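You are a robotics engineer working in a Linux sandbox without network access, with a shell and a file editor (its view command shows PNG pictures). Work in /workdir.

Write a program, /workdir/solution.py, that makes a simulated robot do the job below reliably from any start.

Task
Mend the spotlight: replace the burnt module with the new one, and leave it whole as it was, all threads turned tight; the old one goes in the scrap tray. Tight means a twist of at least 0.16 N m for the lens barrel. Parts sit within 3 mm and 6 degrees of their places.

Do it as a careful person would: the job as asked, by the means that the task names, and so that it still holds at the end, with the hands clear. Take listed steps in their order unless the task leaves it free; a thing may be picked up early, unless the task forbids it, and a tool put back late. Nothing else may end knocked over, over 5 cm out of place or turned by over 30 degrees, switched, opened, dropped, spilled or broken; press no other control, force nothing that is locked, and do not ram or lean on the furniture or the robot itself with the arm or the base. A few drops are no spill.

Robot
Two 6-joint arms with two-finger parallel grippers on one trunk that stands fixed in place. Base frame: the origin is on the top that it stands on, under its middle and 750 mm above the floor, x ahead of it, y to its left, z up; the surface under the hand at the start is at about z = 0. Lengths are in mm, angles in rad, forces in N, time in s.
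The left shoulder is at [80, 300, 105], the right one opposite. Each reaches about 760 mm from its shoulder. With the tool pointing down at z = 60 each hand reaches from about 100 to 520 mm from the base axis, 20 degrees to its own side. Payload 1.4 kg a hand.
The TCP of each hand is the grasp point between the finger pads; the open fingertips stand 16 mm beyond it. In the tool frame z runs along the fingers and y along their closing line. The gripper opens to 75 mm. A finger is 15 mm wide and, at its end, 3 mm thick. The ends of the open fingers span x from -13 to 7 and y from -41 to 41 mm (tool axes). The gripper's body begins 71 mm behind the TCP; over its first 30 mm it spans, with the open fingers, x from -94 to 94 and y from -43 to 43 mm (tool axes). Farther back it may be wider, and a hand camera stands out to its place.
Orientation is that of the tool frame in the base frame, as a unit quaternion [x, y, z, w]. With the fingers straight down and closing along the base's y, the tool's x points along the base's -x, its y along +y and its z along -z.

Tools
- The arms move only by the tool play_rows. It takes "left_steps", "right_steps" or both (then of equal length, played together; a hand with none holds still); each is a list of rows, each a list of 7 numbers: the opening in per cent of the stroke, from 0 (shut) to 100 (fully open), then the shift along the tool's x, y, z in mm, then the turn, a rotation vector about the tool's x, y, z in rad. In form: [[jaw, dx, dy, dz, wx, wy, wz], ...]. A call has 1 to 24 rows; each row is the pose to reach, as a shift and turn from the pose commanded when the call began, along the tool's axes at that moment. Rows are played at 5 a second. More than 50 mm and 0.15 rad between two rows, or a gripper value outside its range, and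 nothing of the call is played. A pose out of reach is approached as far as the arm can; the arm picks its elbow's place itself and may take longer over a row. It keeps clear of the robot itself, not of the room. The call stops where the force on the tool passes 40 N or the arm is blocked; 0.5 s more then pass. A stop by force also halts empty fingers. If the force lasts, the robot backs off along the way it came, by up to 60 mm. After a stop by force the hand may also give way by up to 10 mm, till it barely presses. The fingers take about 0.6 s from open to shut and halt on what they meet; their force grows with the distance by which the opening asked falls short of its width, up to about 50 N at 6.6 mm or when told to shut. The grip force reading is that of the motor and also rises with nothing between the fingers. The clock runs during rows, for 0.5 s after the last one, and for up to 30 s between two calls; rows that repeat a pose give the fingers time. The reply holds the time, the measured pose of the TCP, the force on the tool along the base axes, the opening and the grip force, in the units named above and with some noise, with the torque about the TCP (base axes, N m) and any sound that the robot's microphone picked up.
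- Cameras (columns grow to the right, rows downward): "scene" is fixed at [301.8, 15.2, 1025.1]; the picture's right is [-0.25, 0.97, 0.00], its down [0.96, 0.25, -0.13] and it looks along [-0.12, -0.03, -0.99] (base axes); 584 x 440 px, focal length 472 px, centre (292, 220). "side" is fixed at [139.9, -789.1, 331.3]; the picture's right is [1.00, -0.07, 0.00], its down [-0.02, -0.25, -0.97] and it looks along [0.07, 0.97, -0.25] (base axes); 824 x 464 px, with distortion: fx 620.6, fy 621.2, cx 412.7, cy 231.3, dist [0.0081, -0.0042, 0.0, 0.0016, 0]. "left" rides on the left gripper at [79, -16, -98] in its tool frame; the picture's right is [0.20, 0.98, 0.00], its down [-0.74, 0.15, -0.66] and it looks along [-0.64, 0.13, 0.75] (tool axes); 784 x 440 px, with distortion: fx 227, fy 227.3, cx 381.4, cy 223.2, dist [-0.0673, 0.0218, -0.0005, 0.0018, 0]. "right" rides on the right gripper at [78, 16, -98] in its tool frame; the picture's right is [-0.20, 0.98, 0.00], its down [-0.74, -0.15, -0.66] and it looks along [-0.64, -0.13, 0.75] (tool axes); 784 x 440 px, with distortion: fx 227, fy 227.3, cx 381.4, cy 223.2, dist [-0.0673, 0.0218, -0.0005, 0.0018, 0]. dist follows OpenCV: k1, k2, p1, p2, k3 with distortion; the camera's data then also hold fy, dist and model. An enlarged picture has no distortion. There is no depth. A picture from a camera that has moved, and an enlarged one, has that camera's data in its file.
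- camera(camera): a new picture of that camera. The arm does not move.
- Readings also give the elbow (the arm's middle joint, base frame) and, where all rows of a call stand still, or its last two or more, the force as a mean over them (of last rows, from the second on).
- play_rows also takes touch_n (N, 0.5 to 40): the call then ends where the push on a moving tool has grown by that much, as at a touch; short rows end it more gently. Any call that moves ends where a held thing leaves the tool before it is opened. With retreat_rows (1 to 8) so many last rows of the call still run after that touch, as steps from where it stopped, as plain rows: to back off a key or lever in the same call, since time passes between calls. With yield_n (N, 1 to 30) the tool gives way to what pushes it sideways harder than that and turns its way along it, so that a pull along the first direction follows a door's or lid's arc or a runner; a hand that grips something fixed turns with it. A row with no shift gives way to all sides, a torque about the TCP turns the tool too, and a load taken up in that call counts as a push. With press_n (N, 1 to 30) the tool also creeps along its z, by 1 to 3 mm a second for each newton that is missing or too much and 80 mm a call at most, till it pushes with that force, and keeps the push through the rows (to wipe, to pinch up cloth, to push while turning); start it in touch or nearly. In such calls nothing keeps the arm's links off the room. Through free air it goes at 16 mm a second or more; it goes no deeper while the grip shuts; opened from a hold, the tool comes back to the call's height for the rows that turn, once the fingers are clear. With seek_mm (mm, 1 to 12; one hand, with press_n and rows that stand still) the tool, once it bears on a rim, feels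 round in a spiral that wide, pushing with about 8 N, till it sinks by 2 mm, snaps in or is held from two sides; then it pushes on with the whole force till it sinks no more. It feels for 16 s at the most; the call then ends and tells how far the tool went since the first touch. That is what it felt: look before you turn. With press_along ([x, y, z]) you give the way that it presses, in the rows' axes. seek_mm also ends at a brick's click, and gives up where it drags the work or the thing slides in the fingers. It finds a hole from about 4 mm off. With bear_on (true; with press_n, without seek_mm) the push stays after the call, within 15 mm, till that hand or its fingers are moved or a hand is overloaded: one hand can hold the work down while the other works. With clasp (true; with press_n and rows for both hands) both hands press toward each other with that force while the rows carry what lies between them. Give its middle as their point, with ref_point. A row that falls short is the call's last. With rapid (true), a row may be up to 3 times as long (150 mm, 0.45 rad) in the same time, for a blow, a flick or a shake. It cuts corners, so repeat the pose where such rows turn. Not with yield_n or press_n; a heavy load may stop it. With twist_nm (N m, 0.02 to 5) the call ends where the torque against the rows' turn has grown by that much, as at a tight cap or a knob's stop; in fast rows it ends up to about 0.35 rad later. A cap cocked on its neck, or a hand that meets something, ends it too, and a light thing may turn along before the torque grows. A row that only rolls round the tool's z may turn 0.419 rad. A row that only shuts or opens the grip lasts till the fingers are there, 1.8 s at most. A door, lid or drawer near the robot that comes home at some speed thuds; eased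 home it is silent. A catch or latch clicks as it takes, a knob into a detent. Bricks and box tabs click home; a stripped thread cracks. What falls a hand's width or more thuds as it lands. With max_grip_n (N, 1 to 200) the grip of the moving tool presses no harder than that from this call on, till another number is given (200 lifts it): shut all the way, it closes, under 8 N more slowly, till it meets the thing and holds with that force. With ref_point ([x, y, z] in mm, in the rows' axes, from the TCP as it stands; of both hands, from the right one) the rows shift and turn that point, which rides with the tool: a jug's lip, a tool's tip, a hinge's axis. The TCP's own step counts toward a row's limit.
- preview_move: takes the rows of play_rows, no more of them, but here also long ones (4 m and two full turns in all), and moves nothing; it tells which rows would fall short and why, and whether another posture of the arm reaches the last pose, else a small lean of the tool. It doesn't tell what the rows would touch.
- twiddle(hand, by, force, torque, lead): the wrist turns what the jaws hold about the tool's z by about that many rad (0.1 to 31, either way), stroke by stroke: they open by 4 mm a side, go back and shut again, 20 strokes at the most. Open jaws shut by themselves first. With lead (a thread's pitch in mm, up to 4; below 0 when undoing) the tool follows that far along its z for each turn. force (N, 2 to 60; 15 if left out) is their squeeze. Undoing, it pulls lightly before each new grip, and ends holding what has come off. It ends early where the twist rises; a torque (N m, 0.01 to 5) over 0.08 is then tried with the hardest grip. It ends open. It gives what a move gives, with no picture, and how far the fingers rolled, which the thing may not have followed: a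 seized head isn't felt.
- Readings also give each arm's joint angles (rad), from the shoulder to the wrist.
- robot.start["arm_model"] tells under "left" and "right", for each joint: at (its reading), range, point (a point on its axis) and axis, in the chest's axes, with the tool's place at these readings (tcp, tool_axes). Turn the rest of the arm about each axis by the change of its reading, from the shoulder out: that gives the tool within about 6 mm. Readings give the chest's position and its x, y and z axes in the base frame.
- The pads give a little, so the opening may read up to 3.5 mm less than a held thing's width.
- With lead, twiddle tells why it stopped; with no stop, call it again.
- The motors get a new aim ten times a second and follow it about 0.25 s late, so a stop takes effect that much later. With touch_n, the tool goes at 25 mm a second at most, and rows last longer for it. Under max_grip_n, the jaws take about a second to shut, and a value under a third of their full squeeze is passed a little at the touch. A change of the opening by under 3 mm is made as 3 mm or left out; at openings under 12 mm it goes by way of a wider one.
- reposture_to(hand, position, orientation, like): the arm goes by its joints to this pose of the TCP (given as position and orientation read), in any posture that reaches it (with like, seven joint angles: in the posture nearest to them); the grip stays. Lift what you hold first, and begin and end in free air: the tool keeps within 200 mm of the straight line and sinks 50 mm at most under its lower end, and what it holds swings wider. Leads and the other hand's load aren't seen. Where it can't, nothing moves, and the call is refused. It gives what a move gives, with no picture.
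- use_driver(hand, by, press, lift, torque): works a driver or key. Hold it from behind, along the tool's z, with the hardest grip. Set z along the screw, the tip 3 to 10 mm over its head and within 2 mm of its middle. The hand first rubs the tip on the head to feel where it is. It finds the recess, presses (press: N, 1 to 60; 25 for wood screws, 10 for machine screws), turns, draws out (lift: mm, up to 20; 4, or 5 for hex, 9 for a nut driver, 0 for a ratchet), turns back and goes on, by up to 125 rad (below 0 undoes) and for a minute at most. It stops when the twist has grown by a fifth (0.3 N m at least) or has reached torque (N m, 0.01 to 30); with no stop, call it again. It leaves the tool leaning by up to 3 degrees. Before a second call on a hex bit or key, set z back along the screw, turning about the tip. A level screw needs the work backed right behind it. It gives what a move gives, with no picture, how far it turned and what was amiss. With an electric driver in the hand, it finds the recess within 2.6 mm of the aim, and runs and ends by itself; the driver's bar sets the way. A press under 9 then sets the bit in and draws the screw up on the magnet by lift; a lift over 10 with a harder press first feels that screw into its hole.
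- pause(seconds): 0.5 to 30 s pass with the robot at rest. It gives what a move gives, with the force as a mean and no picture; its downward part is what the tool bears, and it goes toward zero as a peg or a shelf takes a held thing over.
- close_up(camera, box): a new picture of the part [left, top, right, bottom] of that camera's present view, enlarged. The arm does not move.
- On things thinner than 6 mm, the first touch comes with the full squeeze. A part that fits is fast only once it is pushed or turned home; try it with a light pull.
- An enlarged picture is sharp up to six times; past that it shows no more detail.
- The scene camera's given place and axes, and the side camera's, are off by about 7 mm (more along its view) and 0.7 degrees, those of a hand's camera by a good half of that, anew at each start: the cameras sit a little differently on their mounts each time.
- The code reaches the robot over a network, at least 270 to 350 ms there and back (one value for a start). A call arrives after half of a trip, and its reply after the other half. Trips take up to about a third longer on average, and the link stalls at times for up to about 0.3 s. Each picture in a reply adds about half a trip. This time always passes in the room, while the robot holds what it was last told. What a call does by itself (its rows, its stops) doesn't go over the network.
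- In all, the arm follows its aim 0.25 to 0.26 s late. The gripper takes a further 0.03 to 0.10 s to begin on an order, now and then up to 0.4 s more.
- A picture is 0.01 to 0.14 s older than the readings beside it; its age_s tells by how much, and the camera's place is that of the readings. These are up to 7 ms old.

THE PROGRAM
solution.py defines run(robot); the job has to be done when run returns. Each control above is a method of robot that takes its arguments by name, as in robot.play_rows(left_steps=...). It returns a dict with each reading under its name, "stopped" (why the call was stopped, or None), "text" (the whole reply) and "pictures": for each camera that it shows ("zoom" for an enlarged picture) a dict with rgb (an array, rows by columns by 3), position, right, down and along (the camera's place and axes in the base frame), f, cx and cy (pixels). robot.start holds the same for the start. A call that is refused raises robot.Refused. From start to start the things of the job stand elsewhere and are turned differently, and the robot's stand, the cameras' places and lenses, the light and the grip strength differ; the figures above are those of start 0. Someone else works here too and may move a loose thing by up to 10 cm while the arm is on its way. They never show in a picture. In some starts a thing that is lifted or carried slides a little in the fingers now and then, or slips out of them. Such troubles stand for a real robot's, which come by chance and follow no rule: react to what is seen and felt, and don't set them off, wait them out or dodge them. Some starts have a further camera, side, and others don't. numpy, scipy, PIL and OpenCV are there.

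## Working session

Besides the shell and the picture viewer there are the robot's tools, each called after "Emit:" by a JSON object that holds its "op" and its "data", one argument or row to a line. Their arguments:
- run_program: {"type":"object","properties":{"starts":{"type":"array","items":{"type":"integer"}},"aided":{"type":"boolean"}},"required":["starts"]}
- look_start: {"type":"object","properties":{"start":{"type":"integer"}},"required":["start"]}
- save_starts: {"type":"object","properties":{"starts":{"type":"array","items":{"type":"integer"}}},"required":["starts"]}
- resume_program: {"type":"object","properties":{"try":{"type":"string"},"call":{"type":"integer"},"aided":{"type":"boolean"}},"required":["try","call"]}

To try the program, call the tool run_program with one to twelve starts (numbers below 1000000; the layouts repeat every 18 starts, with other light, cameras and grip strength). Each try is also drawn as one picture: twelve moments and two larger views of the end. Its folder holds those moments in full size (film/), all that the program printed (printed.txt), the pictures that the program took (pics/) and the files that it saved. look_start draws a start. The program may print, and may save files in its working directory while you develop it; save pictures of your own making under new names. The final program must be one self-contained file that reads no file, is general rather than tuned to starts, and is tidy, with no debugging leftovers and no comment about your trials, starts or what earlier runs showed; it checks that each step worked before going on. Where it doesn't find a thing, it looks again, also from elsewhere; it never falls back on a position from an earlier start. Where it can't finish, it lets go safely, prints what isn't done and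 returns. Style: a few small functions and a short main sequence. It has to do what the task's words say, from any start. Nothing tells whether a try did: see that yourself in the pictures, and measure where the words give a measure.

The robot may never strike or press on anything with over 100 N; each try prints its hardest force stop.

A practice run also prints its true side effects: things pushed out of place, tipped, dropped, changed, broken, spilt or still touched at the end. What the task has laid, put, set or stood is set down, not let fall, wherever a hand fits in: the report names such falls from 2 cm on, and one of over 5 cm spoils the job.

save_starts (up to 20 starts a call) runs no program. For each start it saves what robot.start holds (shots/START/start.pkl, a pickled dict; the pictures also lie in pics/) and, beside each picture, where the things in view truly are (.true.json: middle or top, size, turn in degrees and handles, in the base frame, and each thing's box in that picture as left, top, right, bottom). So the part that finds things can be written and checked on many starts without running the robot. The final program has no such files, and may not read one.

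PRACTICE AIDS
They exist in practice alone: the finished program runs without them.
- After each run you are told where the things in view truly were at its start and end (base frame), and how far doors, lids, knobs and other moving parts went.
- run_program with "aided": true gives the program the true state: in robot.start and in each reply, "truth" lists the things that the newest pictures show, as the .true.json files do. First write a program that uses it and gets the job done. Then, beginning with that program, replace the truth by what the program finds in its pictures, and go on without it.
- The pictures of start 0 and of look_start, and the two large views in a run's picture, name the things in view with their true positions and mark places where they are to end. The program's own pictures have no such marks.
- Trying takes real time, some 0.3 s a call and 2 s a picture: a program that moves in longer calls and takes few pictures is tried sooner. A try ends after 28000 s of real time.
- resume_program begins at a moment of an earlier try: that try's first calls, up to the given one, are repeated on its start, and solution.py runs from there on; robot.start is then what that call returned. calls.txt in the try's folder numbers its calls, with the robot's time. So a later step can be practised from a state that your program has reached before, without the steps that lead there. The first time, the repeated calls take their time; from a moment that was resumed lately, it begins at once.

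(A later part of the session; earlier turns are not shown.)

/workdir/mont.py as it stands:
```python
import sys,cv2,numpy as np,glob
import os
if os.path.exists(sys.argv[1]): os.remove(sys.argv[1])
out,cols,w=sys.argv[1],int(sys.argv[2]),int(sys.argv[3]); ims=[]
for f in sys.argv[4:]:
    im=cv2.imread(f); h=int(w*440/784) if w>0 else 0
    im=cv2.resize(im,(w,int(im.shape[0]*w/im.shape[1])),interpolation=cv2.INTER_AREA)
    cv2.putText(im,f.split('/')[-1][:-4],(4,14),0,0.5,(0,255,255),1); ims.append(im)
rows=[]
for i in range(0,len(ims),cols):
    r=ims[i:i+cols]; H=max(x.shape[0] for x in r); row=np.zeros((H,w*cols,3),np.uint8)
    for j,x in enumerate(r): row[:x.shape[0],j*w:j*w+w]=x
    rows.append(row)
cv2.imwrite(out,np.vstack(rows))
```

```bash
cd /workdir && for s in 0 1 4; do echo == $s; grep -v '   play' runs/015_start$s/printed.txt | cut -c1-210 | grep -n -B6 -A6 -m1 TROUBLE; done
```

```text
== 0
75-[39 240s] fix 0.94 [-0.2 -0.3  0.2] [-0.  -0.1 -0.3]
76-[39 240s] see burnt module 0.67 [-0.1 -0.1  0.1] [ 0.  0. -0.] at [-0.1 -0.3 73.7] [ -0.   -0.3 -90.2] TRUE [235.0, 17.0] yaw -67.0 tilt 0 z 74.0
77-[40 243s] fix 0.93 [-1.7 -0.7 -0.3] [ 0.1 -0.1  0.1]
78-[40 243s] see burnt module 0.71 [ 0.  -0.1 -0.1] [ 0.  -0.  -0.1] at [-1.7  1.5 97.9] [  0.2   0.8 -90.2] TRUE [233.0, 19.0] yaw -67.0 tilt 1 z 98.0
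79-[41 248s] see burnt module 0.95 [-0.3 -0.   0.2] [-0.  0.  0.]  TRUE [257.0, 290.0] yaw -10.0 tilt 1 z 51.0
80-[42 254s] see burnt module 0.12 [-13.9   0.4  11.8] [ 1.6  0.  78.7]  TRUE [257.0, 290.0] yaw -10.0 tilt 0 z 4.0
81:[42 254s] TROUBLE the burnt module is not where it should be
82-[42 261s] find new module 0.9709394 [ 182. -182.    0.] [206.78 197.54 165.46]
83-[42 261s] find lens barrel 0.69423014 [368.  62.   0.] [51.26 54.52 53.17]
84-[42 261s] find reflector cup 0.4746401 [ 528. -116.    0.] [111.37 111.93 105.47]
85-[42 261s] find burnt module 0.31115985 [250. 282.   0.] [81.17 52.97 35.97]
86-[42 261s] plan burnt module [(0.8, 'left', 20, -5), (0.78, 'left', 20, -20), (0.78, 'left', 20, 10)]
87-[43 269s] see burnt module 0.99 [-3.3  9.   2. ] [  1.   -0.4 -12.2]  TRUE [257.0, 290.0] yaw -10.0 tilt 0 z 4.0
== 1
115-[59 294s] see new module 0.81 [-0.   0.1 -0. ] [ 0.1 -0.   0. ] at [-0.1 -0.4 74.1] [ 0.2 -0.2  0.1] TRUE [155.0, -66.0] yaw 130.0 tilt 0 z 74.0
116-[60 297s] fix 0.94 [-0.4  0.2 -0.2] [0.1 0.1 0.1]
117-[60 297s] see new module 0.92 [-0.1  0.2 -0.3] [0.  0.3 0. ] at [-0.2 -0.2 73.8] [0.2 0.1 0.2] TRUE [155.0, -66.0] yaw 130.0 tilt 0 z 74.0
118-[60 297s] STEP put_on reflector cup
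119-[60 297s] plan reflector cup [(0.73, 'right', 20, 35), (0.7, 'right', 20, 20), (0.7, 'right', 20, 50)]
120-[61 305s] see reflector cup 0.23 [ -6.  -16.  -29.7] [-8.1  7.  -2.5]  TRUE [244.0, -165.0] yaw -81.0 tilt 0 z 0.0
121:[61 305s] TROUBLE the reflector cup is not where it should be
122-[61 312s] find lens barrel 0.71521246 [ 314. -346.    0.] [52.21 55.08 53.6 ]
123-[61 312s] find reflector cup 0.4823992 [ 392. -264.    0.] [114.69 114.36 106.67]
124-[61 312s] find burnt module 0.33804527 [208. 118.   0.] [86.61 57.26 38.71]
125-[61 312s] TROUBLE no arm can move the reflector cup to its place
126-[61 315s] find lens barrel 0.71763325 [ 314. -346.    0.] [52.21 54.95 53.6 ]
127-[61 315s] find reflector cup 0.4824012 [ 392. -264.    0.] [114.65 114.57 106.88]
== 4
73-[38 230s] fix 0.95 [ 0.3 -0.1  0. ] [-0. -0. -0.]
74-[38 230s] see burnt module 0.96 [-0.   0.   0.1] [ 0.1  0.  -0.1] at [-0.1 -0.8 73.8] [-0.2 -0.1 -0.2] TRUE [274.0, -204.0] yaw -104.0 tilt 0 z 74.0
75-[39 235s] fix 0.95 [-0.1  0.4 -0.1] [ 0.1  0.1 -0. ]
76-[39 235s] see burnt module 0.68 [0.8 0.5 0.1] [-0.1  0.   0.1] at [ 0.6 -0.2 73.8] [-0.3 -0.1 -0.1] TRUE [275.0, -203.0] yaw -103.0 tilt 0 z 74.0
77-[40 238s] fix 0.94 [-0.4  0.4 -0.1] [-0.  -0.   0.2]
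78-[40 238s] see burnt module 0.71 [ 0.  -0.  -0.1] [ 0. -0. -0.] at [ -0.6  -0.9 100.8] [-0.6  0.5 -0.1] TRUE [274.0, -204.0] yaw -103.0 tilt 1 z 101.0
79:[40 246s] TROUBLE the right arm was stopped on its way
80-[40 254s] find new module 0.95537347 [316.  -6.   0.] [209.82 201.72 168.96]
81-[40 254s] find lens barrel 0.39464584 [ 62. 250.   0.] [43.6  46.07 44.56]
82-[40 254s] find reflector cup 0.98260206 [ 430. -262.    0.] [106.27 110.8  111.58]
83-[41 263s] see burnt module 0.98 [-0.1 -0.2  0.2] [-0.1 -0.1 -0. ]  TRUE [249.0, 186.0] yaw 22.0 tilt 2 z 29.0
84-[42 270s] see burnt module 0.99 [ 0.3  1.1 -1.1] [ 1.8 -0.2 -0. ]  TRUE [251.0, 188.0] yaw 22.0 tilt 0 z 4.0
85-[42 270s] STEP put_on new module
```

```bash
cd /workdir && ls runs/015_start0 | head -80 | tr '\n' ' '; python3 mont.py a 3 640 runs/015_start0/p042.jpg runs/015_start0/survey042.jpg runs/015_start1/p061.jpg runs/015_start1/survey061.jpg runs/015_start4/survey040.jpg runs/015_start2/survey000.jpg; ls v | head
```

```text
calls.txt film film.png log.pkl p001.jpg p002.jpg p003.jpg p004.jpg p005.jpg p006.jpg p007.jpg p008.jpg p009.jpg p010.jpg p011.jpg p012.jpg p013.jpg p014.jpg p015.jpg p016.jpg p017.jpg p018.jpg p019.jpg p020.jpg p021.jpg p022.jpg p023.jpg p024.jpg p025.jpg p026.jpg p027.jpg p028.jpg p029.jpg p030.jpg p031.jpg p032.jpg p033.jpg p034.jpg p035.jpg p036.jpg p037.jpg p038.jpg p039.jpg p040.jpg p041.jpg p042.jpg p043.jpg p044.jpg p045.jpg p046.jpg p047.jpg p048.jpg p049.jpg p050.jpg p051.jpg pics printed.txt solution.py survey000.jpg survey042.jpg survey045.jpg survey048.jpg a.png
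o_burnt0.png
o_burnt1.png
o_burnt2.png
o_burnt3.png
o_burntw0.png
o_burntw1.png
o_cup0.png
o_cup1.png
o_cup2.pngTraceback (most recent call last):
  File "/workdir/mont.py", line 14, in <module>
    cv2.imwrite(out,np.vstack(rows))
    ~~~~~~~~~~~^^^^^^^^^^^^^^^^^^^^^
cv2.error: OpenCV(4.12.0) /io/opencv/modules/imgcodecs/src/loadsave.cpp:1051: error: (-2:Unspecified error) could not find a writer for the specified extension in function 'imwrite_'
```

View /workdir/v/a.png

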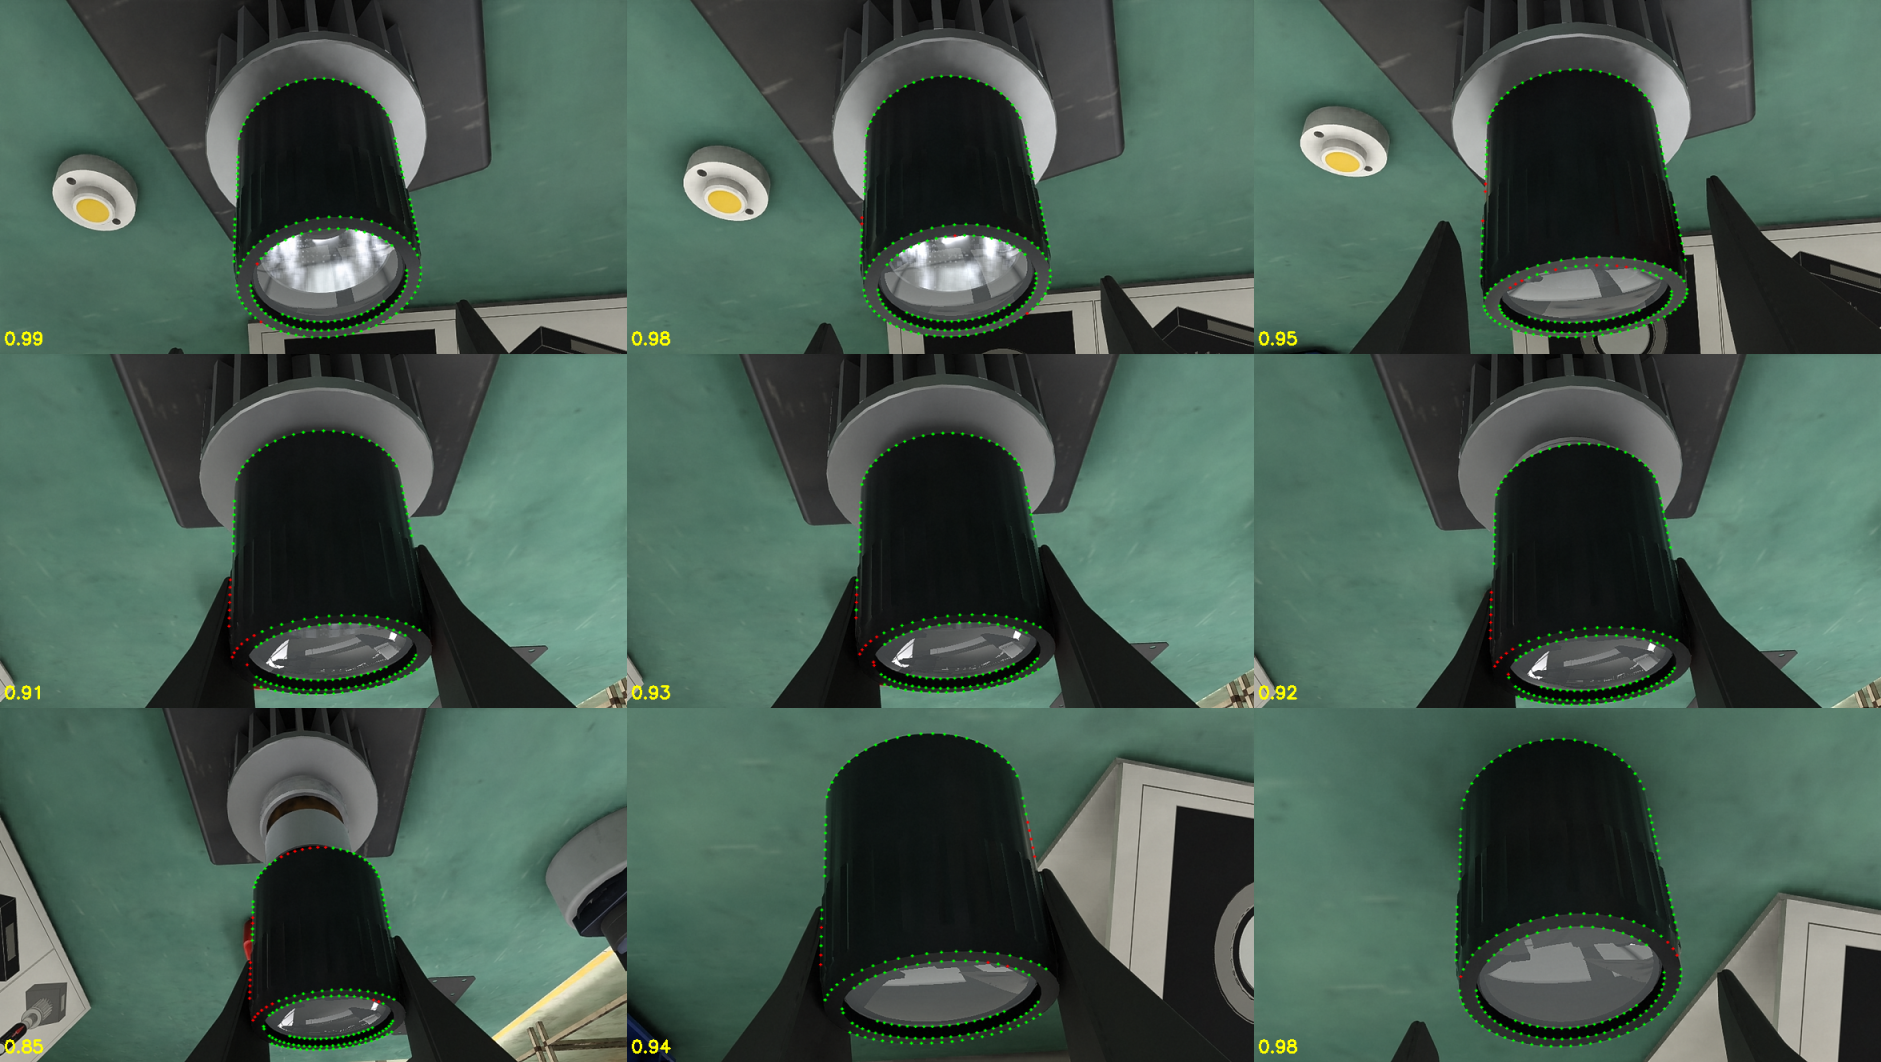

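```bash
cd /workdir && python3 mont.py v/a.png 3 640 runs/015_start0/p042.jpg runs/015_start0/survey042.jpg runs/015_start1/p061.jpg runs/015_start1/survey061.jpg runs/015_start4/survey040.jpg runs/015_start2/survey000.jpg
```

```text
(no output)
```

View /workdir/v/a.png

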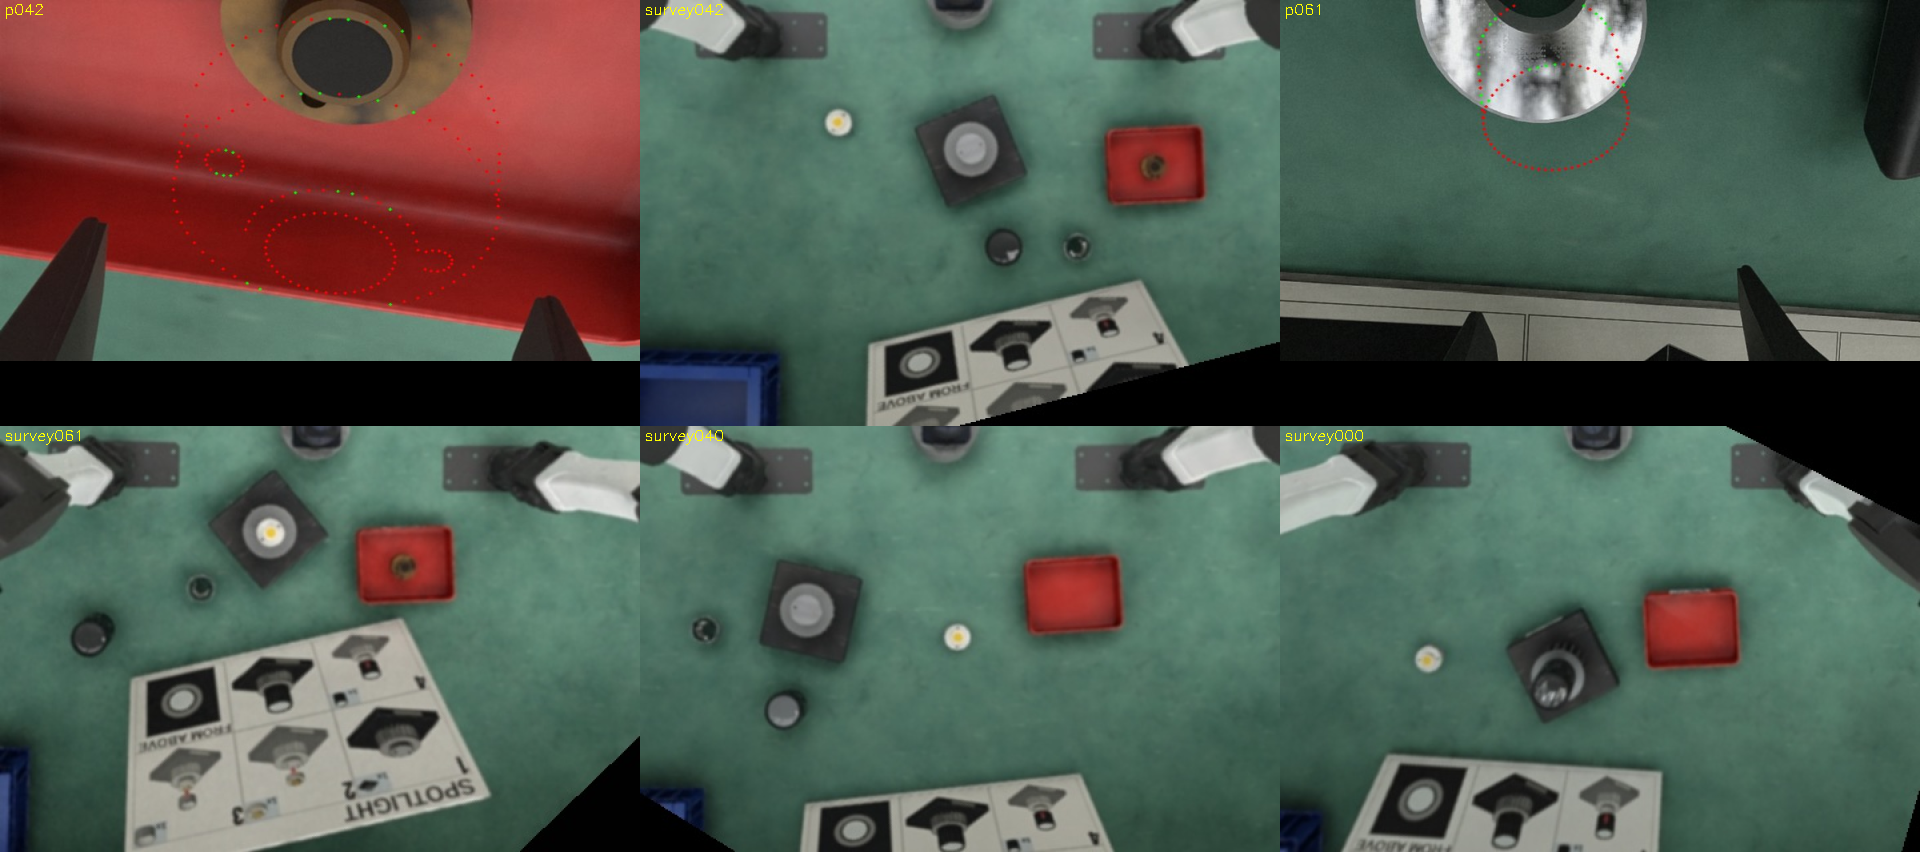

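```bash
cd /workdir && grep -h -o -E '(stopped in row.*|(left|right) hand out of reach.*|sound.*|heard.*)' runs/015_start*/printed.txt | cut -c1-200 | sed -E 's/[0-9.]+/N/g' | sort | uniq -c; echo; grep -n -B8 -A3 'TROUBLE the right arm' runs/015_start4/printed.txt | cut -c1-330; echo; grep -n -B14 -m1 'TROUBLE' runs/015_start0/printed.txt | cut -c1-330
```

```text
     11 left hand out of reach, approached as far as the arm can: row N (row N: the arm would meet the robot's body; short by N mm and N rad)
      1 right hand out of reach, approached as far as the arm can: row N (row N: the arm can't take that pose from this posture; short by N mm and N rad)
      4 stopped in row N (left hand): the force on the tool changed by as much as was asked; the commanded pose now lies on the row's line, as far along as the tool got
     15 stopped in row N (right hand): the force on the tool changed by as much as was asked; the commanded pose now lies on the row's line, as far along as the tool got
      2 stopped in row N (right hand): the torque grew by the amount asked; the commanded pose is now the measured one

156-[38 235s]    play r 2 {'max_grip_n': 20} p [ 275.4 -224.4   92.7] lag [ 0.7 -2.1 -3. ] [-0.8  0.2 -0.2] F [-1.5, 0.0, 2.0] Mz 0.0 open 37.0
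157-[39 235s] fix 0.95 [-0.1  0.4 -0.1] [ 0.1  0.1 -0. ]
158-[39 235s] see burnt module 0.68 [0.8 0.5 0.1] [-0.1  0.   0.1] at [ 0.6 -0.2 73.8] [-0.3 -0.1 -0.1] TRUE [275.0, -203.0] yaw -103.0 tilt 0 z 74.0
159-[39 238s]    play r 6  p [ 274.6 -225.1  119.7] lag [1.  0.2 3.9] [ 0.2 -0.7  0.1] F [0.3, 0.5, 0.0] Mz 0.0 open 37.0
160-[40 238s] fix 0.94 [-0.4  0.4 -0.1] [-0.  -0.   0.2]
161-[40 238s] see burnt module 0.71 [ 0.  -0.  -0.1] [ 0. -0. -0.] at [ -0.6  -0.9 100.8] [-0.6  0.5 -0.1] TRUE [274.0, -204.0] yaw -103.0 tilt 1 z 101.0
162-[40 244s]    play r 24  p [184.4   5.3 109.5] lag [-0.   3.  -3.5] [ 0.1 -0.1  0.7] F [-0.6, -2.2, -1.0] Mz -0.01 open 37.0
163-[40 246s]    play r 7  p [250.2 167.2  98.3] lag [  1.2   0.1 -34.5] [-0.7  0.1  0.5] F [-1.4, -1.3, -1.2] Mz -0.03 open 37.0 right hand out of reach, approached as far as the arm can: row 5 (row 5: the arm can't take that pose from this posture; short by 3.0 mm and 0.0 rad)
164:[40 246s] TROUBLE the right arm was stopped on its way
165-[40 252s]    play r 24  p [ 307.1 -393.1  114.3] lag [-1.   3.6  1.4] [ 0.7 -0.3 -0.9] F [-1.1, 0.9, 0.5] Mz -0.02 open 37.0
166-[40 254s]    play r 8  p [ 261.9 -470.4  158. ] lag [-3.4  2.6  1.7] [ 0.7 -0.4 -0.7] F [-0.3, -0.4, -0.7] Mz 0.05 open 37.0
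167-[40 254s] find new module 0.95537347 [316.  -6.   0.] [209.82 201.72 168.96]

154-[38 238s]    play l 2  p [225.3  18.4  94.2] lag [-0.9 -1.2 -3.4] [ 0.3 -0.5 -0.4] F [0.5, 0.1, 0.7] Mz 0.04 open 60.2
155-[38 240s]    play l 2 {'max_grip_n': 20} p [224.8  17.8  93.5] lag [-0.4 -0.6 -2.7] [ 0.3 -0.5 -0.4] F [-0.1, 0.2, 1.7] Mz 0.01 open 37.1
156-[39 240s] fix 0.94 [-0.2 -0.3  0.2] [-0.  -0.1 -0.3]
157-[39 240s] see burnt module 0.67 [-0.1 -0.1  0.1] [ 0.  0. -0.] at [-0.1 -0.3 73.7] [ -0.   -0.3 -90.2] TRUE [235.0, 17.0] yaw -67.0 tilt 0 z 74.0
158-[39 243s]    play l 6  p [224.9  19.8 118.2] lag [-0.3 -2.4  5. ] [-0.8 -0.6 -0. ] F [-0.1, -0.2, -1.9] Mz 0.01 open 37.1
159-[40 243s] fix 0.93 [-1.7 -0.7 -0.3] [ 0.1 -0.1  0.1]
160-[40 243s] see burnt module 0.71 [ 0.  -0.1 -0.1] [ 0.  -0.  -0.1] at [-1.7  1.5 97.9] [  0.2   0.8 -90.2] TRUE [233.0, 19.0] yaw -67.0 tilt 1 z 98.0
161-[40 248s]    play l 18  p [244.1 291.1  68.3] lag [ 0.6  0.4 -3.5] [-0.  -0.1 -0. ] F [0.3, -0.5, 0.4] Mz -0.01 open 37.1
162-[41 248s] see burnt module 0.95 [-0.3 -0.   0.2] [-0.  0.  0.]  TRUE [257.0, 290.0] yaw -10.0 tilt 1 z 51.0
163-[41 250s]    play l 4  p [242.8 290.9  58.5] lag [  1.8   0.6 -24.1] [-0.  -0.5 -0. ] F [-0.2, -0.1, 0.8] Mz -0.01 open 37.1 left hand out of reach, approached as far as the arm can: row 2 (row 2: the arm would meet the robot's body; short by 11.0 mm and 0.0 rad)
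164-[41 251s]    play l 9 {'touch_n': 4} p [243.9 291.4  57.3] lag [  0.7   0.1 -52.9] [-0.  -0.4 -0. ] F [0.2, -0.1, -0.4] Mz 0.02 open 37.1 left hand out of reach, approached as far as the arm can: row 1 (row 1: the arm would meet the robot's body; short by 3.0 mm and 0.0 rad)
165-[41 253s]    play l 2  p [243.7 291.4  57.1] lag [0.2 0.  0.2] [0. 0. 0.] F [0.9, -0.1, 0.3] Mz -0.06 open 54.1
166-[41 254s]    play l 4  p [241.7 292.   78.2] lag [ 2.4 -0.6  6.1] [ 0.  -0.5 -0.2] F [0.1, -1.0, 0.1] Mz -0.02 open 54.1
167-[42 254s] see burnt module 0.12 [-13.9   0.4  11.8] [ 1.6  0.  78.7]  TRUE [257.0, 290.0] yaw -10.0 tilt 0 z 4.0
168:[42 254s] TROUBLE the burnt module is not where it should be
```

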